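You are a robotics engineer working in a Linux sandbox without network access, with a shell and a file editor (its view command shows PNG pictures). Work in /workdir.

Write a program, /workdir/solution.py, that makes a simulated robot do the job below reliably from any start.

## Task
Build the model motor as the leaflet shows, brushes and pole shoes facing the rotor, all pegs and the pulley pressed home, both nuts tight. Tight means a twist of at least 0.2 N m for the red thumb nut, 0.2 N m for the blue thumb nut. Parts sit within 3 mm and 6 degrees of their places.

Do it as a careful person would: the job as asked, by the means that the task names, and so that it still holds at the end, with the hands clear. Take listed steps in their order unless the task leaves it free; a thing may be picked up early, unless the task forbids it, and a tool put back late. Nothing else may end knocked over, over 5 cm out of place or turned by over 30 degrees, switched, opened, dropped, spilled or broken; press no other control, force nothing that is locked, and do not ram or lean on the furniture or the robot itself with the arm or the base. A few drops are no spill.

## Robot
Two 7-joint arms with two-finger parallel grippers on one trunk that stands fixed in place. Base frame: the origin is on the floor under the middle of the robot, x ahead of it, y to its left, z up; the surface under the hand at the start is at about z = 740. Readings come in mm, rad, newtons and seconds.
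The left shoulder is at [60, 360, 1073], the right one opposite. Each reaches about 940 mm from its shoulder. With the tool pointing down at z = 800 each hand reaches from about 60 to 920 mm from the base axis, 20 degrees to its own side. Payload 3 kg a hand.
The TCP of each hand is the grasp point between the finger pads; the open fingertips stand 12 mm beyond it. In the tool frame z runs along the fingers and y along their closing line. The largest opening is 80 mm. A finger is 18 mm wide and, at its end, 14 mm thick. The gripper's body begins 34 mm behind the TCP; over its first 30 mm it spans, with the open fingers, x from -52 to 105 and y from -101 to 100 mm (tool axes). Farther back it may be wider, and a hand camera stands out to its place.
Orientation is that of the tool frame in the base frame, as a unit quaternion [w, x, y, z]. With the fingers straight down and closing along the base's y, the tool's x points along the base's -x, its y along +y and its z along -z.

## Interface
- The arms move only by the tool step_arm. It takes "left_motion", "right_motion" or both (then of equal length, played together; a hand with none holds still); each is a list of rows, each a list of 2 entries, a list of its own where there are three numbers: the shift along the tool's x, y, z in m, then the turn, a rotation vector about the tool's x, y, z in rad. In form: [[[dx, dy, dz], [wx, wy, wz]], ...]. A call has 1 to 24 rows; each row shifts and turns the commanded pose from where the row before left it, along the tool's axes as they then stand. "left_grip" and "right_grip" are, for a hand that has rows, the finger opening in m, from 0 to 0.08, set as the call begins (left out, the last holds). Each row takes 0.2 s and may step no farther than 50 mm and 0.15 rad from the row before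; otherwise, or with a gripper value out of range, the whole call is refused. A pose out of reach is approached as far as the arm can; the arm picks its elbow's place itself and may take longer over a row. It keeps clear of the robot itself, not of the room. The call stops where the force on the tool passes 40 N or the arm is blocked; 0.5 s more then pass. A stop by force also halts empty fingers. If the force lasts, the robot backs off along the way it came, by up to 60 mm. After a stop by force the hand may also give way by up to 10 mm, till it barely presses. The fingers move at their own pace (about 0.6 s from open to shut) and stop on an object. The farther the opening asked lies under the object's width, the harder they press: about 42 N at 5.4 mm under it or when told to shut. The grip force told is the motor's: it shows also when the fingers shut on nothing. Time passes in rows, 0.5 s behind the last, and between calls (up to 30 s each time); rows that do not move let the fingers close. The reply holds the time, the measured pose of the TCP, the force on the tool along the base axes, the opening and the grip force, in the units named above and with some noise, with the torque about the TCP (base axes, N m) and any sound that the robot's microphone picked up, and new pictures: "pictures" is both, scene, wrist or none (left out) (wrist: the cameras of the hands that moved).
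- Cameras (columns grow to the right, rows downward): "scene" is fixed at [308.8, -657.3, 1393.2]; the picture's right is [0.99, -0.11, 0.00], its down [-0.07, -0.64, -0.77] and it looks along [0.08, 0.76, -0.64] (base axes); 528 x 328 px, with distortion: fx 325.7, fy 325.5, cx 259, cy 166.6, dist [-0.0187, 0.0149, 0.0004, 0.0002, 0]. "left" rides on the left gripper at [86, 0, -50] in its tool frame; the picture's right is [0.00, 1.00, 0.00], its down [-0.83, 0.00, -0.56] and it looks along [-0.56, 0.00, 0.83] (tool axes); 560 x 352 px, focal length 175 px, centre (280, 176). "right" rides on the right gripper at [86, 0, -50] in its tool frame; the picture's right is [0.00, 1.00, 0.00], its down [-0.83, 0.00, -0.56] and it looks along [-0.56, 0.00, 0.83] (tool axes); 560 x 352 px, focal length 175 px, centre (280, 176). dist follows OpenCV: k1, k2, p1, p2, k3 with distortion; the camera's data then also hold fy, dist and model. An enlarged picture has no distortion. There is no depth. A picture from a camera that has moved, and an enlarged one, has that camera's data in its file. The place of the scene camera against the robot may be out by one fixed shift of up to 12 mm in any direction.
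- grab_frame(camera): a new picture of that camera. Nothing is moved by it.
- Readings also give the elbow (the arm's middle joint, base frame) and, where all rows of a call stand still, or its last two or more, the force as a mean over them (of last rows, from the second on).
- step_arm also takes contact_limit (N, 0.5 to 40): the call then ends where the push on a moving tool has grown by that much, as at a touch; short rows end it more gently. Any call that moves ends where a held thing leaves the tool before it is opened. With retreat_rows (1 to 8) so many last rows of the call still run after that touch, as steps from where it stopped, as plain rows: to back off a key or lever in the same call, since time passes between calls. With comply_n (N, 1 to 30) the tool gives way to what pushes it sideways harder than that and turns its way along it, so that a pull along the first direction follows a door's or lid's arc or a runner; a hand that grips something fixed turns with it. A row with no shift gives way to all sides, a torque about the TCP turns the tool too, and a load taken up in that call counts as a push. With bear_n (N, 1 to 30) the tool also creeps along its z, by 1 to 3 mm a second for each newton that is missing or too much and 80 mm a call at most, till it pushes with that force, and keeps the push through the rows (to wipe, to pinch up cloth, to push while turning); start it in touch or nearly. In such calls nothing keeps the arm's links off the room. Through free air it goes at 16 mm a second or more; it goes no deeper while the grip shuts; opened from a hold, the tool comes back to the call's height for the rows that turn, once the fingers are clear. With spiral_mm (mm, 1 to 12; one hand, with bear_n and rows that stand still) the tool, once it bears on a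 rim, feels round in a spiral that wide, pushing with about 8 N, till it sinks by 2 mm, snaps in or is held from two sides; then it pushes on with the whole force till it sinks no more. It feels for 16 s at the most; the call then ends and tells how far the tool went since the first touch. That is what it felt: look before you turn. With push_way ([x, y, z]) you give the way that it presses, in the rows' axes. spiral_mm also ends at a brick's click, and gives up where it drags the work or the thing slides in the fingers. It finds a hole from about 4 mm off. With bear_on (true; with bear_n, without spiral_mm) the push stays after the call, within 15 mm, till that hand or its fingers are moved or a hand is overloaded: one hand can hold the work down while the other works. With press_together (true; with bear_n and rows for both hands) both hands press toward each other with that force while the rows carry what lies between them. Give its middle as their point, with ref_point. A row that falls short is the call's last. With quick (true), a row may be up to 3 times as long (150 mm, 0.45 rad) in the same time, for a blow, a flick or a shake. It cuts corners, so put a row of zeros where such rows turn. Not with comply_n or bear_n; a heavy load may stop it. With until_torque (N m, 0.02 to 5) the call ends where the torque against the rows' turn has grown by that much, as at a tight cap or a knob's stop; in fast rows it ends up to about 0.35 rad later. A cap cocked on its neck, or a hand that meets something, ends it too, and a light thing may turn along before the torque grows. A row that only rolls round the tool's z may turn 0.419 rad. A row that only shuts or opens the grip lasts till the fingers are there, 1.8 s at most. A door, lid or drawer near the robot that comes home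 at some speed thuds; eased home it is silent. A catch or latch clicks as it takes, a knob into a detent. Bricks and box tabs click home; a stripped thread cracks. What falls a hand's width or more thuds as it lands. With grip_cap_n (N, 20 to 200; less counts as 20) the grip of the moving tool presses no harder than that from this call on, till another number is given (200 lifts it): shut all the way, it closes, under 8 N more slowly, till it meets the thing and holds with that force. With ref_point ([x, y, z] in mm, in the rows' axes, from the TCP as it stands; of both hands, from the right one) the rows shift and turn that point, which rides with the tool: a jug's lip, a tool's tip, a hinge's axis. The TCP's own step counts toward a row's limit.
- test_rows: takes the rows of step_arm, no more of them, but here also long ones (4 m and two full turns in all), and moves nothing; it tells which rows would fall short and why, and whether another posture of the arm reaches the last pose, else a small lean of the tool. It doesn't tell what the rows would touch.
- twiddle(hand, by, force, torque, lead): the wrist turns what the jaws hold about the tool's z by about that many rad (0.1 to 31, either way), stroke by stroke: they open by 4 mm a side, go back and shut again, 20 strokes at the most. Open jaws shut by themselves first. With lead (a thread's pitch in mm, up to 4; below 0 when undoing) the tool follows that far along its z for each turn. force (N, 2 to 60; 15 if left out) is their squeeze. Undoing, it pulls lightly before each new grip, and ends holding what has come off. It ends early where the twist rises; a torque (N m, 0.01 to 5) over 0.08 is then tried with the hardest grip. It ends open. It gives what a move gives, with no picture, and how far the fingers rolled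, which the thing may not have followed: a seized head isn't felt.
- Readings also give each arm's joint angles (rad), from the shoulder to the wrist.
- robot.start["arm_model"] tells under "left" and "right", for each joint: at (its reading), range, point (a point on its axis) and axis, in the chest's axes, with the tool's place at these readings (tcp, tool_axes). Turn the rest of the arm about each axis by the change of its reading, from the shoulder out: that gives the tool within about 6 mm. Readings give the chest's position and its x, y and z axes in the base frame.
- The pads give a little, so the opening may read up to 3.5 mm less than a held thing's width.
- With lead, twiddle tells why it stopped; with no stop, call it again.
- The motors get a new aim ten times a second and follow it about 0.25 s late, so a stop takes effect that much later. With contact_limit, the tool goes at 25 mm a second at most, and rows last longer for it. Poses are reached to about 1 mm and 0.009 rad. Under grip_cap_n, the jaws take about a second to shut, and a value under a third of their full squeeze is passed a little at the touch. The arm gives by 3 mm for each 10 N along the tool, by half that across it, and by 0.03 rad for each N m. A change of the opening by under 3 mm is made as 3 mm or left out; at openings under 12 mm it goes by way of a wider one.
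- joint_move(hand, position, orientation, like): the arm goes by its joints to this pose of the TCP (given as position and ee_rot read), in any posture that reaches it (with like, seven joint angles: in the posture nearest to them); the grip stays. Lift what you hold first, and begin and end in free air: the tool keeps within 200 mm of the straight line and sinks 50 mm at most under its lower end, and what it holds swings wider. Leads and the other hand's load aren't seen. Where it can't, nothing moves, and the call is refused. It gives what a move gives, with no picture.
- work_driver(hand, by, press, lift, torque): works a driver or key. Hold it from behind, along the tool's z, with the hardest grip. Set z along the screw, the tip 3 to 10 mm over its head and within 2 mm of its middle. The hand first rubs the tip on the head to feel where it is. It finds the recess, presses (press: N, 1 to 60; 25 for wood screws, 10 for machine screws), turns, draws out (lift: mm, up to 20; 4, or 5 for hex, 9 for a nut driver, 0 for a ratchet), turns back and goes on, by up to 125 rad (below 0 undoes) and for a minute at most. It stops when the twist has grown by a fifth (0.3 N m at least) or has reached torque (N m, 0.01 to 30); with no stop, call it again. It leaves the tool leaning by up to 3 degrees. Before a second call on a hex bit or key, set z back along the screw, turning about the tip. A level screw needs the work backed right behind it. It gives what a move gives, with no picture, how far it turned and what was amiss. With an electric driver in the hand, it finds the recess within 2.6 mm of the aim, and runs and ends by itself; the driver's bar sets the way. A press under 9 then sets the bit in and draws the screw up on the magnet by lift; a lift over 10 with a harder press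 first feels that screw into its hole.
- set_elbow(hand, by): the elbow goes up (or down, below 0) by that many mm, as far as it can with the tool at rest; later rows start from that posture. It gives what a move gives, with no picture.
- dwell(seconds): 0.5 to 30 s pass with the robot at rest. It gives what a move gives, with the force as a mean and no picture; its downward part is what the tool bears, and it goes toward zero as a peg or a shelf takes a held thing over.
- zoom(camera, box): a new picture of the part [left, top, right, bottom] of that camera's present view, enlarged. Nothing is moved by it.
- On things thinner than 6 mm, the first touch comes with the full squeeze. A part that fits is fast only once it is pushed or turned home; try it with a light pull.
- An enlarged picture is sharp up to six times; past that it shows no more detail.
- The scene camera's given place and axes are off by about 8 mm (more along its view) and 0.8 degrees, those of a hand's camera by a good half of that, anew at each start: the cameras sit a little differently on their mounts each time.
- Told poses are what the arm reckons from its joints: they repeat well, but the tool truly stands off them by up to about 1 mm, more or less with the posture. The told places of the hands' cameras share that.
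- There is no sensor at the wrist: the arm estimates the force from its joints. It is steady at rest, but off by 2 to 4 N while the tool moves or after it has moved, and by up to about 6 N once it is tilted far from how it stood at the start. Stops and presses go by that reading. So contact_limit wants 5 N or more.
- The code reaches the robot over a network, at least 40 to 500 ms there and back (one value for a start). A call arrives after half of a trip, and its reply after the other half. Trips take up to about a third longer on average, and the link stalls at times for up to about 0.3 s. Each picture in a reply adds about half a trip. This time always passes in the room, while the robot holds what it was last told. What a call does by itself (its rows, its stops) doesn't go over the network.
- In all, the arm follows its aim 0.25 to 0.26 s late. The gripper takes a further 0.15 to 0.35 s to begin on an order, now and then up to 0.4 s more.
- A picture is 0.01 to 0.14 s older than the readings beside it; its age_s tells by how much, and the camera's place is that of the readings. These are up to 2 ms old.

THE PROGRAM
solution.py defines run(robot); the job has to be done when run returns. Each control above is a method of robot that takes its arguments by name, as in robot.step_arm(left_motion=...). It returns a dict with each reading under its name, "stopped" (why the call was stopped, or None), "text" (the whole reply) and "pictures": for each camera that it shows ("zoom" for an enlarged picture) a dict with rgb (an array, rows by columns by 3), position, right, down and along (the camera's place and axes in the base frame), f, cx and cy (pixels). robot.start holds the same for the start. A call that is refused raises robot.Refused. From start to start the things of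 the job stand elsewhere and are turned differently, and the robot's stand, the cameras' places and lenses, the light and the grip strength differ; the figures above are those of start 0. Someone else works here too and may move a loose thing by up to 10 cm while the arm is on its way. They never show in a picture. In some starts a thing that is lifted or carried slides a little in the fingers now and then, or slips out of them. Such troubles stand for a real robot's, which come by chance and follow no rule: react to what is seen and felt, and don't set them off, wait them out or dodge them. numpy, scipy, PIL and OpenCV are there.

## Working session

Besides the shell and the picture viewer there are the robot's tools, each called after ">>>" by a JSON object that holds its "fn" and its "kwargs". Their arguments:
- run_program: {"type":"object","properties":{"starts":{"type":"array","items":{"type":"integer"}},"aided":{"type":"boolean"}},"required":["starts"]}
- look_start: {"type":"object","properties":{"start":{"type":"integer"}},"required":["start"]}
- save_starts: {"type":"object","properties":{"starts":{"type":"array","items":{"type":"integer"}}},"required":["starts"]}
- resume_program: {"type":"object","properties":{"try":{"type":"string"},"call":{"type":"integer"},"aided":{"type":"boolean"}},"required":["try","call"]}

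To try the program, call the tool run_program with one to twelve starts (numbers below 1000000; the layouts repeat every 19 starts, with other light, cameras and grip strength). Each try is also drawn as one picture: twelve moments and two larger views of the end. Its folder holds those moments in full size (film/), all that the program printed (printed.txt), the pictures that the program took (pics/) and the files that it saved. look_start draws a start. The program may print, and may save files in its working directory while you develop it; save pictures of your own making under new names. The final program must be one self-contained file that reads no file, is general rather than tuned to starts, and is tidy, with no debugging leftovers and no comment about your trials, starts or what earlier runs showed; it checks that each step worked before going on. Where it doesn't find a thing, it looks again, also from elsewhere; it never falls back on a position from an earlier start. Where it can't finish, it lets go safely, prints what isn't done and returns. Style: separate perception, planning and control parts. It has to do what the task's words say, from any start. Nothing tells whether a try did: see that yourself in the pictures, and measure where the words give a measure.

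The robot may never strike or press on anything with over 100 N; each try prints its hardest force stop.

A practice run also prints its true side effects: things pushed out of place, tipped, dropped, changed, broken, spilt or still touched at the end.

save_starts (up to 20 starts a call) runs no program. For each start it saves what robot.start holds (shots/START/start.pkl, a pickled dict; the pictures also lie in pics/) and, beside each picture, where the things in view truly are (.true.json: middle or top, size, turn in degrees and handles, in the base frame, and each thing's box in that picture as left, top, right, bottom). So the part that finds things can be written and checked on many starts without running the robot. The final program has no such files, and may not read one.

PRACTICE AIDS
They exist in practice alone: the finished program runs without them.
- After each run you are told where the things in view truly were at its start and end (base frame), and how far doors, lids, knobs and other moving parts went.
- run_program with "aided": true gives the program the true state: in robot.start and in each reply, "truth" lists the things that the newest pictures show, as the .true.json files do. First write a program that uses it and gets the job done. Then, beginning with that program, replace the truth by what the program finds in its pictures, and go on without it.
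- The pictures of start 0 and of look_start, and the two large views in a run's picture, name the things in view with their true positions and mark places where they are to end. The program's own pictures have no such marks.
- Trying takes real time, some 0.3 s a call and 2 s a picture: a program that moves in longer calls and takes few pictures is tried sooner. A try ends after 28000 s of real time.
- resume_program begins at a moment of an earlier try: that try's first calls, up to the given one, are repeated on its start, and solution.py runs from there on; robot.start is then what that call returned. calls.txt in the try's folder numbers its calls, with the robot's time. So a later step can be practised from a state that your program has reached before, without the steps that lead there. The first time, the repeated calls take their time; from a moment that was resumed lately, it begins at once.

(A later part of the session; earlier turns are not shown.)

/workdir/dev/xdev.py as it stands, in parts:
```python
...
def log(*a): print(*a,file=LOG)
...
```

>>> {"fn": "run_program", "kwargs": {"starts": [27,29,30,31,14,34,16,17,37,25], "aided": true}}

```text
start 27: the program ran to its end; ended at 2097 s after 1263 calls; force stops 1, the hardest at 40 N; side effects: none; picture: runs/042_start27/film.png
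truly, at the start (base frame, mm): motor rotor middle [278.0, -150.0, 770.0], turned -179.0 degrees; field coil middle [579.0, -34.0, 753.0], turned -16.0 degrees; field coil middle [598.0, -168.0, 753.0], turned -98.0 degrees; steel bridge middle [522.0, 310.0, 745.0], turned -117.0 degrees; black bearing post middle [585.0, 111.0, 747.0], turned 91.0 degrees; white bearing post middle [596.0, -310.0, 747.0], turned 47.0 degrees; black bearing cap middle [305.0, 204.0, 747.0], turned 164.0 degrees; white bearing cap middle [345.0, -216.0, 747.0], turned -79.0 degrees; orange pulley middle [301.0, -439.0, 762.0], turned -154.0 degrees; yellow brush holder middle [459.0, 220.0, 747.0], turned -2.0 degrees; green brush holder middle [349.0, -354.0, 747.0], turned 43.0 degrees; red pole shoe middle [314.0, 48.0, 755.0], turned -33.0 degrees; blue pole shoe middle [401.0, -522.0, 753.0], turned 64.0 degrees; red thumb nut middle [274.0, 155.0, 747.0], turned 3.0 degrees; blue thumb nut middle [412.0, -437.0, 747.0], turned 176.0 degrees; motor parts holder middle [475.0, 105.0, 750.0], turned -90.0 degrees
truly, at the end (base frame, mm): motor rotor middle [450.0, -96.0, 798.0], turned -1.0 degrees; field coil middle [416.0, -106.0, 832.0], turned -26.0 degrees; field coil middle [482.0, -107.0, 832.0], turned 108.0 degrees; steel bridge middle [449.0, -107.0, 851.0], turned -90.0 degrees; black bearing post middle [450.0, -22.0, 776.0], turned 90.0 degrees; white bearing post middle [450.0, -155.0, 776.0], turned -90.0 degrees; black bearing cap middle [450.0, -22.0, 806.0], turned -90.0 degrees; white bearing cap middle [450.0, -155.0, 806.0], turned 90.0 degrees; orange pulley middle [450.0, -179.0, 798.0], turned -1.0 degrees; yellow brush holder middle [422.0, -58.0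, 779.0], turned -90.0 degrees; green brush holder middle [478.0, -59.0, 779.0], turned -90.0 degrees; red pole shoe middle [421.0, -106.0, 806.0], turned -90.0 degrees; blue pole shoe middle [479.0, -107.0, 806.0], turned -90.0 degrees; blue thumb nut middle [412.0, -437.0, 747.0], turned 176.0 degrees; pocket meter middle [435.0, -640.0, 748.0], turned -85.0 degrees; teal kit box inner wall middle [450.0, -720.0, 741.0], turned to 0.0 degrees (shut 90.0, open 0.0)
truly, parts that move: teal kit box inner wall turns from 90 (shut) to 0 (open) degrees: 0 at the start, 0 to 0 on the way, 0 at the end
100 the black post has moved
153 the black post has slipped out of the right hand
420 the pulley has slipped out of the right hand
1263 not done: red nut, blue nut

start 29: the program ran to its end; ended at 958 s after 679 calls; force stops 2, the hardest at 41 N; side effects: none; picture: runs/042_start29/film.png
truly, at the start (base frame, mm): motor rotor middle [317.0, -111.0, 770.0], turned 176.0 degrees; field coil middle [357.0, 149.0, 753.0], turned 3.0 degrees; field coil middle [361.0, -297.0, 753.0], turned 22.0 degrees; steel bridge middle [292.0, 121.0, 745.0], turned 1.0 degrees; black bearing post middle [433.0, 251.0, 747.0], turned -91.0 degrees; white bearing post middle [573.0, -232.0, 747.0], turned -120.0 degrees; black bearing cap middle [572.0, -38.0, 747.0], turned -80.0 degrees; white bearing cap middle [517.0, -415.0, 747.0], turned 7.0 degrees; orange pulley middle [454.0, -446.0, 762.0], turned -172.0 degrees; yellow brush holder middle [280.0, 25.0, 747.0], turned 169.0 degrees; green brush holder middle [347.0, -527.0, 747.0], turned 51.0 degrees; red pole shoe middle [576.0, 48.0, 755.0], turned 162.0 degrees; blue pole shoe middle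 [597.0, -123.0, 753.0], turned -63.0 degrees; red thumb nut middle [533.0, 233.0, 747.0], turned 82.0 degrees; blue thumb nut middle [577.0, -432.0, 747.0], turned -150.0 degrees; motor leaflet middle [755.0, -207.0, 873.0], turned -96.0 degrees
truly, at the end (base frame, mm): motor rotor middle [450.0, -100.0, 798.0], turned -180.0 degrees; field coil middle [357.0, 149.0, 753.0], turned 3.0 degrees; field coil middle [361.0, -297.0, 753.0], turned 22.0 degrees; steel bridge middle [292.0, 121.0, 745.0], turned 1.0 degrees; black bearing post middle [450.0, -26.0, 776.0], turned 90.0 degrees; white bearing post middle [450.0, -158.0, 776.0], turned 90.0 degrees; black bearing cap middle [450.0, -26.0, 806.0], turned -90.0 degrees; white bearing cap middle [475.0, -292.0, 767.0], turned 90.0 degrees; orange pulley middle [454.0, -446.0, 762.0], turned -172.0 degrees; yellow brush holder middle [280.0, 25.0, 747.0], turned 169.0 degrees; green brush holder middle [347.0, -527.0, 747.0], turned 51.0 degrees; red pole shoe middle [576.0, 48.0, 755.0], turned 162.0 degrees; blue pole shoe middle [597.0, -123.0, 753.0], turned -63.0 degrees; red thumb nut middle [533.0, 233.0, 747.0], turned 82.0 degrees; blue thumb nut middle [577.0, -432.0, 747.0], turned -150.0 degrees; pocket meter middle [435.0, -640.0, 748.0], turned -85.0 degrees
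103 the black post has slipped out of the left hand
105 the left arm was stopped on its way
127 the black post has moved
679 not done: white cap, pulley, yellow brush holder, green brus

start 30: the program ran to its end; ended at 1840 s after 1148 calls; force stops 3, the hardest at 45 N; side effects: none; picture: runs/042_start30/film.png
truly, at the start (base frame, mm): motor rotor middle [385.0, 41.0, 770.0], turned -177.0 degrees; field coil middle [386.0, 287.0, 753.0], turned 64.0 degrees; field coil middle [462.0, -95.0, 753.0], turned -165.0 degrees; steel bridge middle [470.0, 381.0, 745.0], turned 91.0 degrees; black bearing post middle [652.0, 387.0, 747.0], turned 105.0 degrees; white bearing post middle [405.0, -206.0, 747.0], turned -9.0 degrees; black bearing cap middle [695.0, 181.0, 747.0], turned -11.0 degrees; white bearing cap middle [439.0, -349.0, 747.0], turned -105.0 degrees; orange pulley middle [427.0, -280.0, 762.0], turned -144.0 degrees; yellow brush holder middle [680.0, 272.0, 747.0], turned -104.0 degrees; green brush holder middle [548.0, -256.0, 747.0], turned -83.0 degrees; red pole shoe middle [452.0, 257.0, 755.0], turned -2.0 degrees; blue pole shoe middle [629.0, -372.0, 753.0], turned -36.0 degrees; red thumb nut middle [657.0, 17.0, 747.0], turned 3.0 degrees; blue thumb nut middle [530.0, -314.0, 747.0], turned 74.0 degrees; motor parts holder middle [575.0, -155.0, 750.0], turned -90.0 degrees
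truly, at the end (base frame, mm): motor rotor middle [550.0, 52.0, 798.0], turned 180.0 degrees; field coil middle [583.0, 40.0, 832.0], turned -121.0 degrees; field coil middle [518.0, 41.0, 832.0], turned 83.0 degrees; steel bridge middle [551.0, 41.0, 851.0], turned 89.0 degrees; black bearing post middle [550.0, 125.0, 775.0], turned 90.0 degrees; white bearing post middle [550.0, -7.0, 775.0], turned 90.0 degrees; black bearing cap middle [550.0, 125.0, 806.0], turned -90.0 degrees; white bearing cap middle [551.0, -7.0, 805.0], turned 90.0 degrees; orange pulley middle [550.0, -31.0, 798.0], turned 180.0 degrees; yellow brush holder middle [523.0, 89.0, 779.0], turned -90.0 degrees; green brush holder middle [578.0, 89.0, 779.0], turned -90.0 degrees; red pole shoe middle [521.0, 41.0, 807.0], turned -90.0 degrees; blue pole shoe middle [579.0, 41.0, 806.0], turned -90.0 degrees; red thumb nut middle [517.0, 41.0, 863.0], turned 172.0 degrees; blue thumb nut middle [583.0, 41.0, 863.0], turned -66.0 degrees; teal kit box right front ear middle [439.0, -624.0, 741.0], turned to -0.0 degrees (shut 90.0, open 0.0)
truly, parts that move: teal kit box right front ear turns from 90 (shut) to 0 (open) degrees: -0 at the start, -0 to -0 on the way, -0 at the end
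130 the black post has slipped out of the right hand
193 the white post has slipped out of the right hand
355 the white cap has slipped out of the right hand
1148 the motor is built

start 31: the program ran to its end; ended at 1903 s after 1153 calls; force stops 0; side effects: none; picture: runs/042_start31/film.png
truly, at the start (base frame, mm): motor rotor middle [309.0, -22.0, 770.0], turned -168.0 degrees; field coil middle [544.0, 279.0, 753.0], turned -125.0 degrees; field coil middle [462.0, -376.0, 753.0], turned 110.0 degrees; steel bridge middle [562.0, -17.0, 745.0], turned -162.0 degrees; black bearing post middle [311.0, 319.0, 747.0], turned 55.0 degrees; white bearing post middle [651.0, -344.0, 747.0], turned 145.0 degrees; black bearing cap middle [368.0, 167.0, 747.0], turned -18.0 degrees; white bearing cap middle [576.0, -118.0, 747.0], turned -130.0 degrees; orange pulley middle [358.0, -409.0, 762.0], turned -174.0 degrees; yellow brush holder middle [432.0, 276.0, 747.0], turned 5.0 degrees; green brush holder middle [306.0, -280.0, 747.0], turned 8.0 degrees; red pole shoe middle [297.0, 188.0, 755.0], turned 72.0 degrees; blue pole shoe middle [555.0, -467.0, 753.0], turned -114.0 degrees; red thumb nut middle [595.0, 153.0, 747.0], turned 136.0 degrees; blue thumb nut middle [601.0, -251.0, 747.0], turned 133.0 degrees; motor parts holder middle [475.0, -255.0, 750.0], turned -90.0 degrees
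truly, at the end (base frame, mm): motor rotor middle [450.0, -47.0, 798.0], turned -180.0 degrees; field coil middle [417.0, -58.0, 832.0], turned 172.0 degrees; field coil middle [483.0, -57.0, 832.0], turned -144.0 degrees; steel bridge middle [450.0, -57.0, 851.0], turned -91.0 degrees; black bearing post middle [450.0, 26.0, 775.0], turned 90.0 degrees; white bearing post middle [450.0, -106.0, 775.0], turned -90.0 degrees; black bearing cap middle [450.0, 26.0, 806.0], turned -90.0 degrees; white bearing cap middle [450.0, -106.0, 806.0], turned 90.0 degrees; orange pulley middle [450.0, -129.0, 798.0], turned 0.0 degrees; yellow brush holder middle [422.0, -10.0, 779.0], turned -90.0 degrees; green brush holder middle [478.0, -10.0, 779.0], turned -90.0 degrees; red pole shoe middle [421.0, -58.0, 807.0], turned -90.0 degrees; blue pole shoe middle [479.0, -58.0, 806.0], turned -90.0 degrees; red thumb nut middle [417.0, -58.0, 863.0], turned 126.0 degrees; blue thumb nut middle [483.0, -58.0, 863.0], turned 105.0 degrees; pocket meter middle [435.0, -590.0, 748.0], turned -85.0 degrees
151 the black post has slipped out of the right hand
203 the white post has moved
240 the white post has slipped out of the right hand
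1153 the motor is built

start 14: the program ran to its end; ended at 1220 s after 813 calls; force stops 7, the hardest at 55 N; side effects: none; picture: runs/042_start14/film.png
truly, at the start (base frame, mm): motor rotor middle [374.0, -114.0, 770.0], turned -177.0 degrees; field coil middle [347.0, 199.0, 753.0], turned 11.0 degrees; field coil middle [637.0, -168.0, 753.0], turned 67.0 degrees; steel bridge middle [447.0, 209.0, 745.0], turned -88.0 degrees; black bearing post middle [607.0, 217.0, 747.0], turned 58.0 degrees; white bearing post middle [486.0, -218.0, 756.0], turned -90.0 degrees; black bearing cap middle [647.0, 60.0, 747.0], turned 45.0 degrees; white bearing cap middle [644.0, -66.0, 747.0], turned 135.0 degrees; orange pulley middle [551.0, -445.0, 762.0], turned 167.0 degrees; yellow brush holder middle [350.0, 325.0, 747.0], turned 71.0 degrees; green brush holder middle [381.0, -268.0, 747.0], turned 98.0 degrees; red pole shoe middle [589.0, 326.0, 755.0], turned -65.0 degrees; blue pole shoe middle [612.0, -240.0, 753.0], turned 32.0 degrees; red thumb nut middle [347.0, 28.0, 747.0], turned 95.0 degrees; blue thumb nut middle [303.0, -118.0, 747.0], turned 11.0 degrees; motor base middle [500.0, -100.0, 751.0], turned -90.0 degrees
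truly, at the end (base frame, mm): motor rotor middle [500.0, -97.0, 798.0], turned 180.0 degrees; field coil middle [346.0, 200.0, 753.0], turned 11.0 degrees; field coil middle [637.0, -168.0, 753.0], turned 67.0 degrees; steel bridge middle [447.0, 209.0, 745.0], turned -88.0 degrees; black bearing post middle [500.0, -24.0, 776.0], turned 90.0 degrees; white bearing post middle [500.0, -156.0, 775.0], turned -90.0 degrees; black bearing cap middle [500.0, -24.0, 807.0], turned 90.0 degrees; white bearing cap middle [500.0, -156.0, 806.0], turned 90.0 degrees; orange pulley middle [500.0, -179.0, 798.0], turned 179.0 degrees; yellow brush holder middle [472.0, -60.0, 779.0], turned -90.0 degrees; green brush holder middle [529.0, -60.0, 784.0], turned -90.0 degrees; red pole shoe middle [589.0, 326.0, 755.0], turned -65.0 degrees; blue pole shoe middle [612.0, -240.0, 753.0], turned 32.0 degrees; red thumb nut middle [347.0, 28.0, 747.0], turned 95.0 degrees; blue thumb nut middle [303.0, -118.0, 747.0], turned 11.0 degrees; pocket meter middle [485.0, -640.0, 748.0], turned -85.0 degrees
105 the black post has slipped out of the left hand
157 the black post has slipped out of the right hand
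344 the black cap has slipped out of the left hand
813 not done: green brush holder, red pole shoe, blue pole shoe,

start 34: the program ran to its end; ended at 1922 s after 1172 calls; force stops 0; side effects: none; picture: runs/042_start34/film.png
truly, at the start (base frame, mm): motor rotor middle [291.0, -112.0, 770.0], turned 174.0 degrees; field coil middle [357.0, 58.0, 753.0], turned -15.0 degrees; field coil middle [276.0, -254.0, 753.0], turned -101.0 degrees; steel bridge middle [323.0, 175.0, 745.0], turned -106.0 degrees; black bearing post middle [575.0, 14.0, 747.0], turned 179.0 degrees; white bearing post middle [563.0, -454.0, 747.0], turned 85.0 degrees; black bearing cap middle [344.0, 132.0, 747.0], turned 35.0 degrees; white bearing cap middle [479.0, -520.0, 747.0], turned -24.0 degrees; orange pulley middle [324.0, -485.0, 762.0], turned 162.0 degrees; yellow brush holder middle [270.0, 93.0, 747.0], turned 14.0 degrees; green brush holder middle [564.0, -101.0, 747.0], turned 1.0 degrees; red pole shoe middle [497.0, 147.0, 755.0], turned -105.0 degrees; blue pole shoe middle [590.0, -283.0, 753.0], turned -143.0 degrees; red thumb nut middle [439.0, 208.0, 747.0], turned 156.0 degrees; blue thumb nut middle [362.0, -366.0, 747.0], turned 157.0 degrees; motor parts holder middle [475.0, 55.0, 750.0], turned -90.0 degrees
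truly, at the end (base frame, mm): motor rotor middle [450.0, -147.0, 798.0], turned 0.0 degrees; field coil middle [482.0, -158.0, 832.0], turned 153.0 degrees; field coil middle [417.0, -157.0, 832.0], turned 90.0 degrees; steel bridge middle [450.0, -158.0, 851.0], turned 89.0 degrees; black bearing post middle [450.0, -74.0, 775.0], turned 90.0 degrees; white bearing post middle [449.0, -206.0, 775.0], turned -90.0 degrees; black bearing cap middle [450.0, -74.0, 806.0], turned -90.0 degrees; white bearing cap middle [449.0, -206.0, 806.0], turned 90.0 degrees; orange pulley middle [449.0, -230.0, 798.0], turned 180.0 degrees; yellow brush holder middle [422.0, -109.0, 779.0], turned -90.0 degrees; green brush holder middle [478.0, -110.0, 779.0], turned -90.0 degrees; red pole shoe middle [421.0, -157.0, 807.0], turned -90.0 degrees; blue pole shoe middle [478.0, -158.0, 807.0], turned -90.0 degrees; red thumb nut middle [417.0, -157.0, 863.0], turned 134.0 degrees; blue thumb nut middle [482.0, -158.0, 863.0], turned 133.0 degrees; pocket meter middle [435.0, -690.0, 748.0], turned -85.0 degrees
129 the black post has slipped out of the left hand
263 the rotor has slipped out of the right hand
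450 the pulley has slipped out of the right hand
1172 the motor is built

start 16: the program ran to its end; ended at 1351 s after 963 calls; force stops 4, the hardest at 43 N; side effects: none; picture: runs/042_start16/film.png
truly, at the start (base frame, mm): motor rotor middle [465.0, -61.0, 770.0], turned 179.0 degrees; field coil middle [487.0, 157.0, 753.0], turned 46.0 degrees; field coil middle [429.0, -215.0, 753.0], turned 100.0 degrees; steel bridge middle [562.0, 255.0, 745.0], turned 71.0 degrees; black bearing post middle [641.0, 22.0, 751.0], turned -90.0 degrees; white bearing post middle [484.0, -306.0, 747.0], turned 149.0 degrees; black bearing cap middle [575.0, 233.0, 756.0], turned -109.0 degrees; white bearing cap middle [634.0, -414.0, 747.0], turned -164.0 degrees; orange pulley middle [499.0, -435.0, 762.0], turned 156.0 degrees; yellow brush holder middle [689.0, -47.0, 747.0], turned -92.0 degrees; green brush holder middle [573.0, -229.0, 747.0], turned -86.0 degrees; red pole shoe middle [754.0, -25.0, 755.0], turned 148.0 degrees; blue pole shoe middle [728.0, -390.0, 753.0], turned -61.0 degrees; red thumb nut middle [746.0, 132.0, 747.0], turned -85.0 degrees; blue thumb nut middle [480.0, -503.0, 747.0], turned 175.0 degrees; motor parts holder middle [625.0, 106.0, 750.0], turned -90.0 degrees
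truly, at the end (base frame, mm): motor rotor middle [601.0, -96.0, 798.0], turned -179.0 degrees; field coil middle [487.0, 157.0, 753.0], turned 46.0 degrees; field coil middle [429.0, -215.0, 753.0], turned 100.0 degrees; steel bridge middle [562.0, 255.0, 745.0], turned 72.0 degrees; black bearing post middle [599.0, -23.0, 776.0], turned -89.0 degrees; white bearing post middle [601.0, -155.0, 776.0], turned 91.0 degrees; black bearing cap middle [599.0, -23.0, 806.0], turned -89.0 degrees; white bearing cap middle [601.0, -155.0, 806.0], turned 91.0 degrees; orange pulley middle [602.0, -178.0, 798.0], turned -179.0 degrees; yellow brush holder middle [572.0, -59.0, 779.0], turned -89.0 degrees; green brush holder middle [628.0, -58.0, 779.0], turned -89.0 degrees; red pole shoe middle [573.0, -109.0, 809.0], turned -89.0 degrees; blue pole shoe middle [728.0, -390.0, 753.0], turned -61.0 degrees; red thumb nut middle [746.0, 132.0, 747.0], turned -85.0 degrees; blue thumb nut middle [480.0, -503.0, 747.0], turned 175.0 degrees; pocket meter middle [585.0, -640.0, 748.0], turned -85.0 degrees
204 the white post has slipped out of the left hand
372 the white cap has slipped out of the right hand
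467 the pulley has slipped out of the right hand
963 not done: red pole shoe, blue pole shoe, first coil, second

start 17: the program ran to its end; ended at 2647 s after 1541 calls; force stops 0; side effects: none; picture: runs/042_start17/film.png
truly, at the start (base frame, mm): motor rotor middle [326.0, -134.0, 770.0], turned 178.0 degrees; field coil middle [340.0, 258.0, 753.0], turned -143.0 degrees; field coil middle [412.0, -363.0, 753.0], turned 174.0 degrees; steel bridge middle [462.0, 165.0, 745.0], turned 51.0 degrees; black bearing post middle [636.0, 114.0, 747.0], turned -167.0 degrees; white bearing post middle [331.0, -320.0, 747.0], turned -53.0 degrees; black bearing cap middle [393.0, -28.0, 747.0], turned -121.0 degrees; white bearing cap middle [304.0, -424.0, 747.0], turned -154.0 degrees; orange pulley middle [404.0, -461.0, 762.0], turned -157.0 degrees; yellow brush holder middle [617.0, -142.0, 747.0], turned 125.0 degrees; green brush holder middle [547.0, -474.0, 747.0], turned -64.0 degrees; red pole shoe middle [336.0, 36.0, 755.0], turned 66.0 degrees; blue pole shoe middle [617.0, -56.0, 753.0], turned 31.0 degrees; red thumb nut middle [354.0, 109.0, 747.0], turned 117.0 degrees; blue thumb nut middle [642.0, -336.0, 747.0], turned -119.0 degrees; motor parts holder middle [525.0, -355.0, 750.0], turned -90.0 degrees
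truly, at the end (base frame, mm): motor rotor middle [500.0, -149.0, 798.0], turned 180.0 degrees; field coil middle [533.0, -159.0, 832.0], turned 161.0 degrees; field coil middle [467.0, -160.0, 832.0], turned -158.0 degrees; steel bridge middle [501.0, -160.0, 851.0], turned 90.0 degrees; black bearing post middle [500.0, -76.0, 775.0], turned 90.0 degrees; white bearing post middle [499.0, -208.0, 776.0], turned 90.0 degrees; black bearing cap middle [500.0, -76.0, 806.0], turned 90.0 degrees; white bearing cap middle [499.0, -208.0, 806.0], turned -90.0 degrees; orange pulley middle [499.0, -231.0, 798.0], turned 180.0 degrees; yellow brush holder middle [472.0, -112.0, 779.0], turned -90.0 degrees; green brush holder middle [528.0, -112.0, 779.0], turned -90.0 degrees; red pole shoe middle [471.0, -159.0, 807.0], turned -90.0 degrees; blue pole shoe middle [529.0, -160.0, 807.0], turned -90.0 degrees; red thumb nut middle [467.0, -159.0, 863.0], turned -155.0 degrees; blue thumb nut middle [533.0, -160.0, 863.0], turned 78.0 degrees; pocket meter middle [485.0, -690.0, 748.0], turned -85.0 degrees
154 the black post has slipped out of the right hand
174 the black post is not where it was seen
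256 the white post has slipped out of the right hand
1541 the motor is built

start 37: the program ran to its end; ended at 1838 s after 1131 calls; force stops 0; side effects: none; picture: runs/042_start37/film.png
truly, at the start (base frame, mm): motor rotor middle [349.0, 50.0, 770.0], turned 170.0 degrees; field coil middle [358.0, 277.0, 753.0], turned -68.0 degrees; field coil middle [624.0, -309.0, 753.0], turned -74.0 degrees; steel bridge middle [569.0, 478.0, 745.0], turned 68.0 degrees; black bearing post middle [360.0, 411.0, 747.0], turned 154.0 degrees; white bearing post middle [363.0, -311.0, 747.0], turned -148.0 degrees; black bearing cap middle [597.0, -7.0, 747.0], turned -138.0 degrees; white bearing cap middle [613.0, 87.0, 747.0], turned 61.0 degrees; orange pulley middle [367.0, -139.0, 762.0], turned 162.0 degrees; yellow brush holder middle [694.0, 310.0, 747.0], turned -74.0 degrees; green brush holder middle [315.0, -236.0, 747.0], turned 11.0 degrees; red pole shoe middle [439.0, 355.0, 755.0], turned -177.0 degrees; blue pole shoe middle [633.0, -138.0, 753.0], turned 175.0 degrees; red thumb nut middle [335.0, 213.0, 747.0], turned 94.0 degrees; blue thumb nut middle [405.0, -217.0, 747.0], turned -73.0 degrees; motor parts holder middle [525.0, 253.0, 750.0], turned -88.0 degrees
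truly, at the end (base frame, mm): motor rotor middle [500.0, 52.0, 798.0], turned 180.0 degrees; field coil middle [468.0, 41.0, 832.0], turned 69.0 degrees; field coil middle [533.0, 41.0, 832.0], turned -174.0 degrees; steel bridge middle [500.0, 41.0, 851.0], turned 89.0 degrees; black bearing post middle [500.0, 125.0, 775.0], turned -90.0 degrees; white bearing post middle [500.0, -7.0, 775.0], turned -90.0 degrees; black bearing cap middle [500.0, 125.0, 806.0], turned -90.0 degrees; white bearing cap middle [500.0, -7.0, 806.0], turned 90.0 degrees; orange pulley middle [500.0, -31.0, 798.0], turned 180.0 degrees; yellow brush holder middle [472.0, 89.0, 779.0], turned -90.0 degrees; green brush holder middle [528.0, 89.0, 779.0], turned -90.0 degrees; red pole shoe middle [471.0, 41.0, 807.0], turned -90.0 degrees; blue pole shoe middle [529.0, 41.0, 807.0], turned -90.0 degrees; red thumb nut middle [467.0, 41.0, 863.0], turned 85.0 degrees; blue thumb nut middle [533.0, 41.0, 863.0], turned -160.0 degrees; yellow patch lead middle [426.0, 654.0, 742.0]
truly, parts that move: teal kit box front wall turns from 90 (shut) to 0 (open) degrees: -0 at the start, -0 to -0 on the way, -0 at the end
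151 the black post has slipped out of the right hand
479 the yellow brush holder has slipped out of the left hand
549 the yellow brush holder has to be taken afresh
1131 the motor is built

start 25: the program ran to its end; ended at 2446 s after 1207 calls; force stops 1, the hardest at 40 N; side effects: none; picture: runs/042_start25/film.png
truly, at the start (base frame, mm): motor rotor middle [389.0, -92.0, 770.0], turned -174.0 degrees; field coil middle [635.0, 238.0, 753.0], turned -167.0 degrees; field coil middle [407.0, -254.0, 753.0], turned 176.0 degrees; steel bridge middle [427.0, 200.0, 745.0], turned 74.0 degrees; black bearing post middle [698.0, 80.0, 747.0], turned -133.0 degrees; white bearing post middle [418.0, -337.0, 747.0], turned -129.0 degrees; black bearing cap middle [555.0, 288.0, 747.0], turned -154.0 degrees; white bearing cap middle [396.0, -425.0, 747.0], turned -68.0 degrees; orange pulley middle [526.0, -422.0, 762.0], turned 162.0 degrees; yellow brush holder middle [376.0, 125.0, 747.0], turned 48.0 degrees; green brush holder middle [565.0, -510.0, 747.0], turned -40.0 degrees; red pole shoe middle [447.0, 294.0, 755.0], turned -101.0 degrees; blue pole shoe middle [677.0, -159.0, 753.0], turned 38.0 degrees; red thumb nut middle [443.0, 43.0, 747.0], turned 28.0 degrees; blue thumb nut middle [442.0, -519.0, 747.0], turned -12.0 degrees; motor parts holder middle [575.0, -305.0, 750.0], turned -90.0 degrees
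truly, at the end (base frame, mm): motor rotor middle [550.0, -97.0, 798.0], turned -180.0 degrees; field coil middle [518.0, -109.0, 832.0], turned -124.0 degrees; field coil middle [583.0, -108.0, 832.0], turned -33.0 degrees; steel bridge middle [551.0, -108.0, 851.0], turned 90.0 degrees; black bearing post middle [550.0, -25.0, 775.0], turned -90.0 degrees; white bearing post middle [551.0, -157.0, 775.0], turned 90.0 degrees; black bearing cap middle [550.0, -25.0, 806.0], turned 90.0 degrees; white bearing cap middle [550.0, -157.0, 805.0], turned 90.0 degrees; orange pulley middle [550.0, -180.0, 798.0], turned 180.0 degrees; yellow brush holder middle [523.0, -61.0, 779.0], turned -90.0 degrees; green brush holder middle [578.0, -61.0, 779.0], turned -90.0 degrees; red pole shoe middle [521.0, -108.0, 807.0], turned -90.0 degrees; blue pole shoe middle [579.0, -109.0, 806.0], turned -90.0 degrees; red thumb nut middle [518.0, -108.0, 863.0], turned 156.0 degrees; blue thumb nut middle [583.0, -109.0, 863.0], turned -26.0 degrees; pocket meter middle [535.0, -640.0, 748.0], turned -85.0 degrees
157 the white post has slipped out of the right hand
244 the rotor has slipped out of the right hand
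377 the black cap has slipped out of the left hand
1207 the motor is built
```

```bash
cd /workdir/runs; cat > ../dev/st <<'E'
#!/bin/bash
grep -E '^!!|located' /workdir/runs/$1/log.txt | grep -v 'has slipped' | sed -E "s/'centre': //g; s/array//g; s/'tilt': /t/g; s/[][(){}]//g; s/\.0//g; s/\.,/,/g; s/ +/ /g" | cut -c1-${W:-120}
E
chmod +x ../dev/st; grep -c DROP 042_*/log.txt | tr '\n' ' '; for s in 27 29 14 16; do echo "##### $s"; ../dev/st 042_start$s; done
```

```text
042_start14/log.txt:2 042_start16/log.txt:5 042_start17/log.txt:9 042_start25/log.txt:6 042_start27/log.txt:6 042_start29/log.txt:4 042_start30/log.txt:7 042_start31/log.txt:4 042_start34/log.txt:5 042_start37/log.txt:5 ##### 27
!! the black post has moved
 located black post 611, 189, 747, 1, -0, 0. TRUE 611, 189, 747, t90
!! DROP black post 458. -27. 835. from seat 8. -1. 60.
 located black post 456, 8, 762, -0.79, 01, -0.61 TRUE 456, 7, 762, t126
!! DROP pulley 301. -440. 836. from seat -149. -258. 39.
 located pulley 303, -443, 762, 0, -0, 1. TRUE 303, -443, 762, t90, 300, -441, 745, t0
!! the pulley has to be taken afresh
!! the pulley has to be taken afresh
 located pulley 513, -309, 778, 0. , 06, 1. TRUE 513, -309, 777, t90, 303, -441, 745, t0
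!! DROP yellow brush holder 459. 219. 822. from seat 37. 278. 43.
 located yellow brush holder 465, 217, 747, -1, -0, 0. TRUE 465, 217, 747, t90
!! DROP red pole shoe 398. -96. 931. from seat -23. 10. 125.
 located red pole shoe 422, -82, 809, 0.29, -0.46, 0.84 TRUE 422, -83, 813, t33
!! DROP blue pole shoe 401. -521. 828. from seat -78. -415. 22.
 located blue pole shoe 430, -479, 754, 0. , -0.99, 0.14 TRUE 430, -480, 753, t82
!! DROP red nut 425. -112. 917. from seat 8. -5. 55.
 located red nut 470, -138, 779, -0.97, 09, 0.23 TRUE 470, -140, 775, t90
!! no hand can take the red nut
!! no hand can take the red nut
!! no hand can take the red nut
!! no hand can take the red nut
!! no hand can take the red nut
!! not done: red nut, blue nut
##### 29
 located black post False TRUE 443, 248, 747, t90
!! the left arm was stopped on its way
 located black post 443, 248, 747, 1, 0, 0. TRUE 443, 248, 747, t90
!! the black post has moved
 located black post 481, 318, 747, 1, 0, 0. TRUE 482, 318, 747, t90
!! DROP black post 450. 73. 864. from seat -0. 99. 89.
 located black post 448, 61, 767, 1, 0, -0. TRUE 449, 61, 767, t90
!! DROP white post 435. -171. 865. from seat -15. -13. 89.
 located white post 366, -168, 757, -0.93, 0. , -0.38 TRUE 367, -168, 757, t113
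!! DROP black cap 476. 94. 811. from seat 26. 119. 6.
 located black cap 475, 91, 767, 1, -0, -0. TRUE 475, 91, 767, t90
 located black cap 469, 83, 767, 1, -0, -0. TRUE 470, 83, 767, t90
!! DROP white cap 449. 70. 945. from seat -1. 228. 140.
 located white cap 459, 29, 747, 1, 0, 0. TRUE 459, 28, 747, t90
!! the white cap does not go in
!! the white cap has moved
 located white cap 450, -175, 803, 04, 01, 1. TRUE 450, -170, 809, t90
!! the white cap has to be taken afresh
!! not done: white cap, pulley, yellow brush holder, green brush holder, red pole shoe, blue pole shoe, first coil, seco
##### 14
 located black post 638, 243, 747, 1, 0, -0. TRUE 638, 243, 747, t90
!! DROP black post 543. -48. 836. from seat 43. -22. 60.
 located black post 542, -13, 769, 1. , 01, -0. TRUE 542, -13, 769, t90
!! DROP black cap 547. -33. 861. from seat 47. -7. 56.
 located black cap 591, -38, 763, 01, -0.5 , -0.87 TRUE 591, -39, 762, t151
!! the yellow brush holder has moved
 located yellow brush holder 329, 256, 747, 1, 0, 0. TRUE 329, 257, 747, t90
 located yellow brush holder 389, 153, 747, -1, -0, 0. TRUE 389, 154, 747, t90
!! not done: green brush holder, red pole shoe, blue pole shoe, first coil, second coil, bridge, red nut, blue nut
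##### 16
!! DROP white post 563. -135. 852. from seat -37. 23. 76.
 located white post 562, -163, 767, 1, -0, -0. TRUE 563, -163, 769, t90
!! DROP white cap 490. -320. 817. from seat -110. -162. 12.
 located white cap 489, -320, 747, 1, 0, -0. TRUE 490, -320, 747, t90
!! DROP pulley 590. -205. 855. from seat -10. -24. 58.
 located pulley 590, -209, 758, 0.68, 0.16, 0.72 TRUE 590, -209, 758, t48, 499, -435, 745, t0
 located pulley 490, -309, 757, 0. , 0.1 , 0.99 TRUE 491, -309, 757, t90, 499, -435, 745, t0
!! DROP green brush holder 495. -230. 791. from seat -132. -171. 12.
 located green brush holder 495, -229, 747, -1, -0, -0. TRUE 495, -229, 747, t90
!! DROP red pole shoe 571. -108. 931. from seat -0. -0. 125.
 located red pole shoe 571, -109, 810, -04, -03, 1. TRUE 572, -109, 811, t2
!! the red pole shoe is not where it was seen
 located red pole shoe 572, -109, 809, -04, -03, 1. TRUE 572, -109, 810, t3
!! the red pole shoe is not where it was seen
 located red pole shoe 571, -109, 809, -04, -03, 1. TRUE 572, -109, 810, t3
!! not done: red pole shoe, blue pole shoe, first coil, second coil, bridge, red nut, blue nut
```

```bash
cd /workdir/runs; grep -v '^ [0-9]' 042_start16/log.txt | grep -A60 'DROP red pole' | cut -c1-130 | grep -v located; echo; sed -n '/== 7 green/,$p' 042_start14/log.txt | cut -c1-170 | sed -n '8,62p'
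```

```text
!! DROP red pole shoe [ 571. -108.  931.] from seat [ -0.  -0. 125.]
!! the red pole shoe has slipped out of the left hand
  onseat red pole shoe 0.68
  confirm red pole shoe [ 571. -109.  811.] [-0.2  0.1 -1.5][0.3 1.3 0.2]
  regripping red pole shoe 0s l w15.8 tcp[ 0.  0. 76.] tilt0 str0.0 at[ 567. -107.  841.]
  look 787 True sup 0.46/211 [ 0.2 -1.6  0.2][1.5 2.1 0.2]
  look 790 True sup 0.65/217 [-0.3 -0.5  0.6][ 0.8 -0.1  0.4]
  seat 803 proud=None sup 0.37 0.65 base [0.3 0.3 0.4][ 0.2 -0.  -0. ] felt [ 2.3  1.8 -0.2]
  seat 825 proud=None sup 0.60 0.67 base [-0.2  0.1 -0.6][ 0.2 -0.   0. ] felt [1.9 0.3 1.9]
  seat 829 proud=-1.14 sup 0.29 0.64 base [ 0.1 -0.2 -0.1][-0.   0.1 -0. ] felt [2.1 0.3 2.6]
  regripping red pole shoe 0s l w15.8 tcp[-0.  0. 76.] tilt0 str0.0 at[ 567. -107.  836.]
  look 835 False sup 0.14/202 [0. 0. 0.][0. 0. 0.]
!! the red pole shoe is not where it was seen
  onseat red pole shoe 0.64
  confirm red pole shoe [ 572. -109.  809.] [-0.1 -0.  -0.7][0.1 1.  0.1]
  regripping red pole shoe 0s l w15.8 tcp[ 0.  0. 76.] tilt0 str0.0 at[ 567. -107.  840.]
  look 863 False sup 0.17/208 [0. 0. 0.][0. 0. 0.]
!! the red pole shoe is not where it was seen
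  onseat red pole shoe 0.64
  confirm red pole shoe [ 572. -109.  809.] [-0.3  0.2  0.1][0.2 0.7 0.2]
  regripping red pole shoe 0s l w15.8 tcp[ 0.  0. 76.] tilt0 str0.0 at[ 567. -107.  840.]
  look 891 True sup 0.30/210 [-0.1 -0.9  1.1][-0.4  1.8 -0.4]
  look 894 True sup 0.69/217 [ 0.1 -1.5 -0.2][2.4 0.  0.9]
  seat 907 proud=None sup 0.42 0.66 base [0.1 0.3 1.2][ 0.2 -0.1 -0. ] felt [2.8 2.6 3.7]
  seat 929 proud=None sup 0.64 0.66 base [-0.  -0.3 -0.5][0.2 0.  0. ] felt [2.3 1.2 2.8]
  seat 933 proud=None sup 0.71 0.65 base [-0.   0.3  0.1][-0.  0.  0.] felt [2.3 1.7 3.3]
  seat 938 proud=7.55 sup 0.41 0.61 base [ 0.  -0.1  0.2][-0.  -0.  -0.1] felt [2.3 1.4 3.2]
  regripping red pole shoe 0s l w15.8 tcp[-0.  0. 76.] tilt0 str0.0 at[ 567. -107.  845.]
  look 944 True sup 0.77/219 [ 1.9 -1.6 -2.1][ 1.9  1.  -0.1]
  look 947 True sup 0.81/223 [-0.1 -0.8 -2.1][ 0.4  0.1 -0. ]
  seat 960 proud=7.99 sup 0.34 0.65 base [-0.1  0.5  0.7][ 0.  0. -0.] felt [4.2 1.8 0.1]
!! not done: red pole shoe, blue pole shoe, first coil, second coil, bridge, red nut, blue nut
== end 963 164.555262212

  look 662 True sup 0.80/171 [-0.   0.1  0.1][0.1 0.  0.1]
 663 1014.8 step r contact_limi=7.0 [ 384.2 -273.4  753.6] F [0.  0.2 1.5] w 33.8 
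 664 1016.1 step r right_grip=0.0 [ 384.1 -273.4  753.4] F [-0.4  0.1  1.1] w 25.1 
 665 1017.6 step r contact_limi=16 [ 384.1 -273.4  764.9] F [ 0.3  0.7 -0.6] w 25.1 
 666 1019.1 step r  [ 383.9 -273.3  798.2] F [-0.2  0.2 -0.5] w 25.1 
  load 668 slid=False sup 0.73/107 [0.1 0.1 0. ][ 0.  -0.3 -0. ]
  placing green brush holder 0s None
  handover green brush holder 1s ['r w25.5 tcp[-7. -0. 21.] tilt50 str0.0 at[499.  60. 902.]', 'l w13.5 tcp[ 0.  0. 50.] tilt50 str0.6 at[506.  85. 917.]']
 669 1022.4 step r  [ 383.7 -273.7  862.5] F [ 1.1 -0.2  0.7] w 25.1 
 670 1026.4 join r  [498.9  59.9 902.2] F [-0.1 -3.9  0.6] w 25.1 
  load 672 slid=False sup 0.76/107 [-0.   0.  -0.1][ 0.   0.1 -0.1]
 673 1030.8 join l  [538.2 405.2 922.9] F [-1.2  0.2  1. ] w 33.8 
 674 1033.3 join l  [526.9 134.5 962.3] F [-0.6 -1.4  0.6] w 33.8 
 675 1034.7 step l left_grip=0.022 [526.9 134.7 962.2] F [-0.6 -1.2  0.3] w 22.0 
  look 677 True sup 0.84/80 [0.6 0.2 0.3][-0.2  0.2  0.1]
 678 1038.4 step l contact_limi=7.0 [517.2 110.2 939.6] F [-1.6 -1.   1.4] w 22.0 
  look 680 True sup 0.65/73 [1.3 0.7 0.3][ 0.2 -0.2 -0.3]
 681 1042.1 step l contact_limi=7.0 [507.9  86.2 917.1] F [-3.2 -1.4  1.7] w 22.0 
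 682 1043.4 step l left_grip=0.0 [507.9  86.  917.3] F [-3.3 -1.9  1.9] w 12.9 
 683 1045.0 step r right_grip=0.034 [498.6  59.7 902.1] F [ 0.5 -2.7  0.7] w 34.2 
 684 1047.0 step r  [517.   17.2 941.3] F [ 1.1 -2.1  0.9] w 34.2 
  load 686 slid=False sup 0.75/79 [-0.1 -0.  -0.2][ 0.  -0.1 -0. ]
  placing green brush holder 0s l w13.5 tcp[-0. -2. 51.] tilt0 str0.0 at[535. -60. 813.]
 687 1049.7 step r  [516.6  17.3 970.6] F [ 0.5 -2.3  2.1] w 34.2 
 688 1052.6 join r  [ 449.8 -640.3 1010.4] F [0.1 0.7 1. ] w 34.2 
 689 1054.0 step l  [507.4  86.6 981.8] F [-1.9 -0.4  0.3] w 12.9 
 690 1056.2 join l  [517.   25.4 918.3] F [-1.6 -0.4  0.2] w 12.9 
 691 1058.4 join l  [535.2 -60.2 938.3] F [-1.4  0.6  0.1] w 12.5 
 692 1060.0 step l  [534.2 -59.7 873.2] F [-0.4 -0.8  1.1] w 12.5 
  load 695 slid=True sup 0.83/72 [-1.2 -0.   4.8][ 0.2  2.6 -0. ]
  placing green brush holder 0s l w13.5 tcp[-0. -3. 56.] tilt3 str0.0 at[536. -60. 818.]
 696 1064.8 step l  [534.1 -59.7 903. ] F [-0.6  0.4 -0.4] w 12.5 
 697 1065.8 join l  [535.7 -60.1 908. ] F [-1.3  1.5 -0.6] w 12.5 
 698 1066.9 step l  [536.1 -60.4 878.4] F [-1.7 -0.2  0.3] w 12.5 
  load 700 slid=False sup 0.84/74 [ 0.  -0.  -0.1][ 0.   0.1 -0. ]
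  motor 701 True sup 0.72/554 [-0.1 -0.3  0.7][ 0.  -0.  -0.1] [500.2  -98.   762.57]
 702 1071.8 step l contact_limi=7.0 [536.7 -59.7 838.7] F [-1.4  0.   0.2] w 12.5 
  load 704 slid=False sup 0.69/74 [ 0. -0. -0.][ 0.  0. -0.]
  motor 705 True sup 0.73/487 [-0.1 -0.  -0. ][ 0.  0. -0.] [500.24 -98.09 762.56]
 706 1076.4 step l contact_limi=14 [536.6 -60.1 828.6] F [-2.3  2.2  5.1] w 12.5 
 707 1079.2 step l  [538.1 -61.5 822. ] F [-4.   2.2 19.5] w 12.5 
 708 1080.5 step l  [538.1 -61.6 821.9] F [-6.6  4.  26.8] w 12.5 
 709 1081.8 step l  [538.  -62.2 820.6] F [-8.4  5.5 31.7] w 12.5 
 710 1082.7 step l  [538.  -62.2 820.5] F [-9.5  5.4 36.8] w 12.9 
 711 1083.8 step l  [538.2 -61.5 820.5] F [-4.9  1.6  2.5] w 12.5 row 1: the force on the tool passed its limit at 43 N
 712 1084.7 step l  [538.2 -61.1 820.5] F [-1.2  0.1  3.5] w 12.5 
 713 1086.3 step l left_grip=0.022 [537.1 -61.  819.6] F [-1.1  0.2 -0.4] w 21.7 
 714 1088.0 step l  [538.5 -60.5 860.1] F [ 0.1  0.5 -1.3] w 21.7 
  seat 717 proud=2.21 sup 0.62 0.70 base [ 0.2 -0.1 -0. ][ 0.1  0.  -0. ] felt [-1.1 -2.   1.7]
  regripping green brush holder 0s r w13.5 tcp[ 0. -2. 32.] tilt15 str0.0 at[535. -60. 797.]
 718 1093.6 join l  [627.5 331.8 950.6] F [-1.7  1.4 -0.9] w 21.7 
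 719 1096.5 join l  [ 450.9  639.6 1009.6] F [0.2 0.8 1. ] w 21.7 
 720 1100.2 join r  [556.  -59.9 878.4] F [ 0.9 -0.5  2.2] w 34.2 
 721 1101.5 step r right_grip=0.022 [556.1 -60.3 878.6] F [ 0.7 -0.5  1.3] w 22.0 
  look 723 True sup 0.83/91 [-0.2  0.6  0.7][ 0.2  2.1 -0.4]
```

```bash
cd /workdir/runs; sed -n '/== 7 green/,$p' 042_start14/log.txt | cut -c1-150 | sed -n '63,135p' | grep -v join; ls 042_start14/*seat.jpg | tail -6; cd ../dev; python3 tl.py 042_start14 v0717_seat v0704_load  2>&1 | tail -1; cat tl.py
```

```text
 724 1104.4 step r  [548.1 -60.3 835.6] F [ 1.2 -0.2  0.5] w 22.0 
  look 726 True sup 0.82/93 [ 0.6 -0.4  0.8][0.1 0.2 1. ]
 727 1108.7 step r contact_limi=7.0 [535.6 -59.9 797.4] F [ 1.  -1.1  0.9] w 22.0 
 728 1110.0 step r right_grip=0.0 [535.7 -60.1 797.5] F [ 1.  -1.1  1.1] w 14.1 
 729 1112.2 step r  [535.9 -59.9 797.5] F [-8.3 -6.2 25.8] w 14.1 
 730 1113.5 step r  [535.9 -59.7 797.4] F [-9.4 -6.6 34. ] w 14.1 
 731 1114.8 step r  [535.9 -59.5 797.4] F [-3.7 -2.7  6.1] w 14.1 row 3: the force on the tool passed its limit at 44 N
 732 1116.5 step r  [536.  -59.1 797.4] F [-4.1 -2.5  6.4] w 14.1 row 6: the force on the tool passed its limit at 47 N
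 733 1117.9 step r  [536.  -59.  797.4] F [-5.  -1.6  7.7] w 14.1 row 4: the force on the tool passed its limit at 52 N
 734 1118.9 step r  [536.  -59.3 797.4] F [-2.3  0.5  5.2] w 14.1 
 735 1120.6 step r right_grip=0.022 [536.  -59.5 797.3] F [ 0.2 -0.2  2.1] w 22.0 
 736 1122.3 step r  [548.2 -60.7 835.2] F [0.3 0.2 1.5] w 22.0 
  seat 739 proud=3.82 sup 0.63 0.64 base [-0.6 -0.1 -0.8][-0.1  0.  -0. ] felt [ 1.  -0.8  3.5]
  regripping green brush holder 0s r w13.5 tcp[ 0. -2. 32.] tilt15 str0.0 at[535. -60. 797.]
 740 1126.1 step r  [548.7 -60.4 865.5] F [1.3 0.9 0.8] w 22.0 
 742 1128.0 step r right_grip=0.022 [556.7 -59.8 879.1] F [0.3 0.  0.8] w 22.0 
  look 744 True sup 0.83/91 [0.3 0.3 0. ][-0.3  2.5 -0.2]
 745 1130.9 step r  [547.7 -59.3 836.2] F [ 0.2 -0.7  1.9] w 22.0 
  look 747 True sup 0.83/93 [ 0.6 -0.4  0.7][0.  0.2 0.8]
 748 1135.1 step r contact_limi=7.0 [536.1 -60.  796.8] F [ 1.5 -0.4  1.2] w 22.0 
 749 1136.2 step r right_grip=0.0 [536.2 -59.8 797. ] F [1.8 0.1 1.1] w 14.1 
 750 1138.5 step r  [536.2 -59.5 797. ] F [-9.1 -6.1 28.1] w 14.1 
 751 1139.8 step r  [536.2 -59.1 797.3] F [-14.1  -6.6  38. ] w 14.1 
 752 1141.0 step r  [536.2 -58.9 797.2] F [-3.1 -2.8  5.8] w 14.1 row 2: the force on the tool passed its limit at 46 N
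 753 1142.7 step r  [536.2 -58.7 797.2] F [-2.7 -3.1  4.9] w 14.1 row 6: the force on the tool passed its limit at 47 N
 754 1144.2 step r  [536.2 -58.7 797.1] F [-4.  -2.4  5.6] w 14.1 row 4: the force on the tool passed its limit at 55 N
 755 1145.1 step r  [536.3 -58.9 797.1] F [-6.1 -0.9  6.5] w 14.1 
 756 1146.8 step r right_grip=0.022 [536.3 -59.  797.1] F [1.1 0.3 0.9] w 22.0 
 757 1148.5 step r  [549.3 -59.3 834.3] F [ 0.5 -0.1  1. ] w 22.0 
  seat 760 proud=3.93 sup 0.52 0.64 base [-0.1  0.   0.1][-0.  0. -0.] felt [ 0.7 -1.1  4.6]
  regripping green brush holder 0s r w13.5 tcp[ 0. -2. 32.] tilt15 str0.0 at[535. -60. 798.]
 761 1152.2 step r  [549.1 -59.4 864. ] F [ 1.5 -0.2  0.5] w 22.0 
 763 1154.2 step r right_grip=0.022 [557.  -60.3 879.7] F [ 0.9 -0.1  1.4] w 22.0 
  look 765 True sup 0.72/92 [1.6 0.2 1.6][-0.2 -1.8  0.1]
 766 1157.1 step r  [545.4 -58.3 838.3] F [ 0.1 -0.4  2.3] w 22.0 
  look 768 True sup 0.58/95 [ 0.1  0.2 -0.1][ 0.  -0.4 -0.2]
 769 1161.2 step r contact_limi=7.0 [535.6 -60.2 799.1] F [0.4 0.5 1.7] w 22.0 
 770 1162.5 step r right_grip=0.0 [535.6 -59.9 798.9] F [-0.1  1.5  1.9] w 14.1 
 771 1165.1 step r  [535.8 -59.6 799. ] F [-11.5  -5.5  31.5] w 14.1 
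 772 1166.8 step r  [535.8 -59.6 798.9] F [-0.9  0.9  2.3] w 14.1 
 773 1168.1 step r right_grip=0.022 [535.8 -59.7 798.9] F [-0.1 -0.1  1.8] w 22.0 
 774 1169.8 step r  [544.6 -60.  837.8] F [1.3 0.1 0.4] w 22.0 
  seat 777 proud=4.79 sup 0.58 0.65 base [ 0.2 -0.   0.2][-0. -0.  0.] felt [ 0.  -2.   5.4]
  regripping green brush holder 0s r w13.5 tcp[ 0. -2. 32.] tilt15 str0.0 at[535. -60. 799.]
 778 1173.6 step r  [543.9 -60.  867.6] F [0.7 0.4 1.5] w 22.0 
 780 1175.6 step r right_grip=0.022 [557.1 -60.1 881.1] F [0.  0.7 0. ] w 22.0 
  look 782 True sup 0.73/92 [1.8 0.5 1.2][ 0.3 -1.2  0.1]
 783 1178.5 step r  [545.7 -59.6 838. ] F [ 0.9 -0.5  1.6] w 22.0 
  look 785 True sup 0.82/92 [-0.2 -0.3 -0.8][-0.2  4.2  0.1]
 786 1182.6 step r contact_limi=7.0 [536.9 -59.4 798.5] F [ 0.9 -0.7  0.8] w 22.0 
 787 1183.9 step r right_grip=0.0 [536.9 -59.4 798.8] F [ 0.9 -0.6  0.9] w 14.1 
 788 1186.2 step r  [537.  -59.2 798.8] F [-10.8  -6.9  30.3] w 14.1 
 789 1188.0 step r  [537.  -59.3 798.8] F [ 0.4 -2.   2.3] w 14.1 
 790 1189.3 step r right_grip=0.022 [537.  -59.3 799. ] F [0.9 0.  1.9] w 22.0 
 791 1191.0 step r  [549.7 -58.9 837.5] F [ 1.1 -0.5  1.4] w 22.0 
  seat 794 proud=3.98 sup 0.59 0.63 base [-0.1 -0.   0. ][0. 0. 0.] felt [ 0.5 -1.7  5.2]
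  regripping green brush holder 0s r w13.5 tcp[ 0. -2. 32.] tilt15 str0.0 at[535. -60. 798.]
 795 1194.8 step r  [550.1 -59.4 867.1] F [-0.4 -0.9  0.4] w 22.0 
 797 1196.7 step r right_grip=0.022 [556.8 -60.2 880.3] F [-0.4 -0.8  1.1] w 22.0 
  look 799 True sup 0.73/92 [1.6 0.  1.6][-0.1 -1.   0.3]
 800 1199.6 step r  [545.9 -59.5 838.8] F [1.8 0.  1.7] w 22.0 
  look 802 True sup 0.83/92 [ 0.3  0.  -0.1][-0.1  4.1 -0. ]
 803 1203.7 step r contact_limi=7.0 [537.9 -59.3 798.5] F [0.2 0.1 2.4] w 22.0 
 804 1205.0 step r right_grip=0.0 [538.  -59.4 798.7] F [ 0.1 -0.4  2.6] w 14.1 
 805 1207.6 step r  [538.  -59.1 798.7] F [-8.8 -5.7 30.8] w 14.1 
 806 1209.1 step r  [538.  -59.3 798.7] F [2.2 1.1 3.5] w 14.1 
 807 1210.4 step r right_grip=0.022 [536.7 -59.1 798.5] F [-0.4  0.   0.1] w 22.0 
 808 1212.1 step r  [549.9 -59.5 836. ] F [ 0.1 -1.1  0.7] w 22.0 
  seat 811 proud=4.13 sup 0.63 0.64 base [ 0.1 -0.1 -0.2][ 0. -0.  0.] felt [ 0.4 -1.9  5.4]
042_start14/v0717_seat.jpg
042_start14/v0739_seat.jpg
042_start14/v0760_seat.jpg
042_start14/v0777_seat.jpg
042_start14/v0794_seat.jpg
042_start14/v0811_seat.jpg
AttributeError: 'NoneType' object has no attribute 'shape'
import cv2, numpy as np, sys
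names=sys.argv[2:]
ims=[cv2.imread(f'/workdir/runs/{sys.argv[1]}/{n}') for n in names]
print([i.shape for i in ims])
ims=[cv2.resize(i,(700,440)) for i in ims]
while len(ims)%2: ims.append(np.zeros_like(ims[0]))
cv2.imwrite('/workdir/tmp/a.png', np.vstack([np.hstack(ims[i:i+2]) for i in range(0,len(ims),2)]))
```

```bash
cd /workdir/dev; python3 tl.py 042_start14 v0704_load.jpg v0717_seat.jpg v0739_seat.jpg v0811_seat.jpg
```

```text
[(352, 560, 3), (352, 560, 3), (352, 560, 3), (352, 560, 3)]
```

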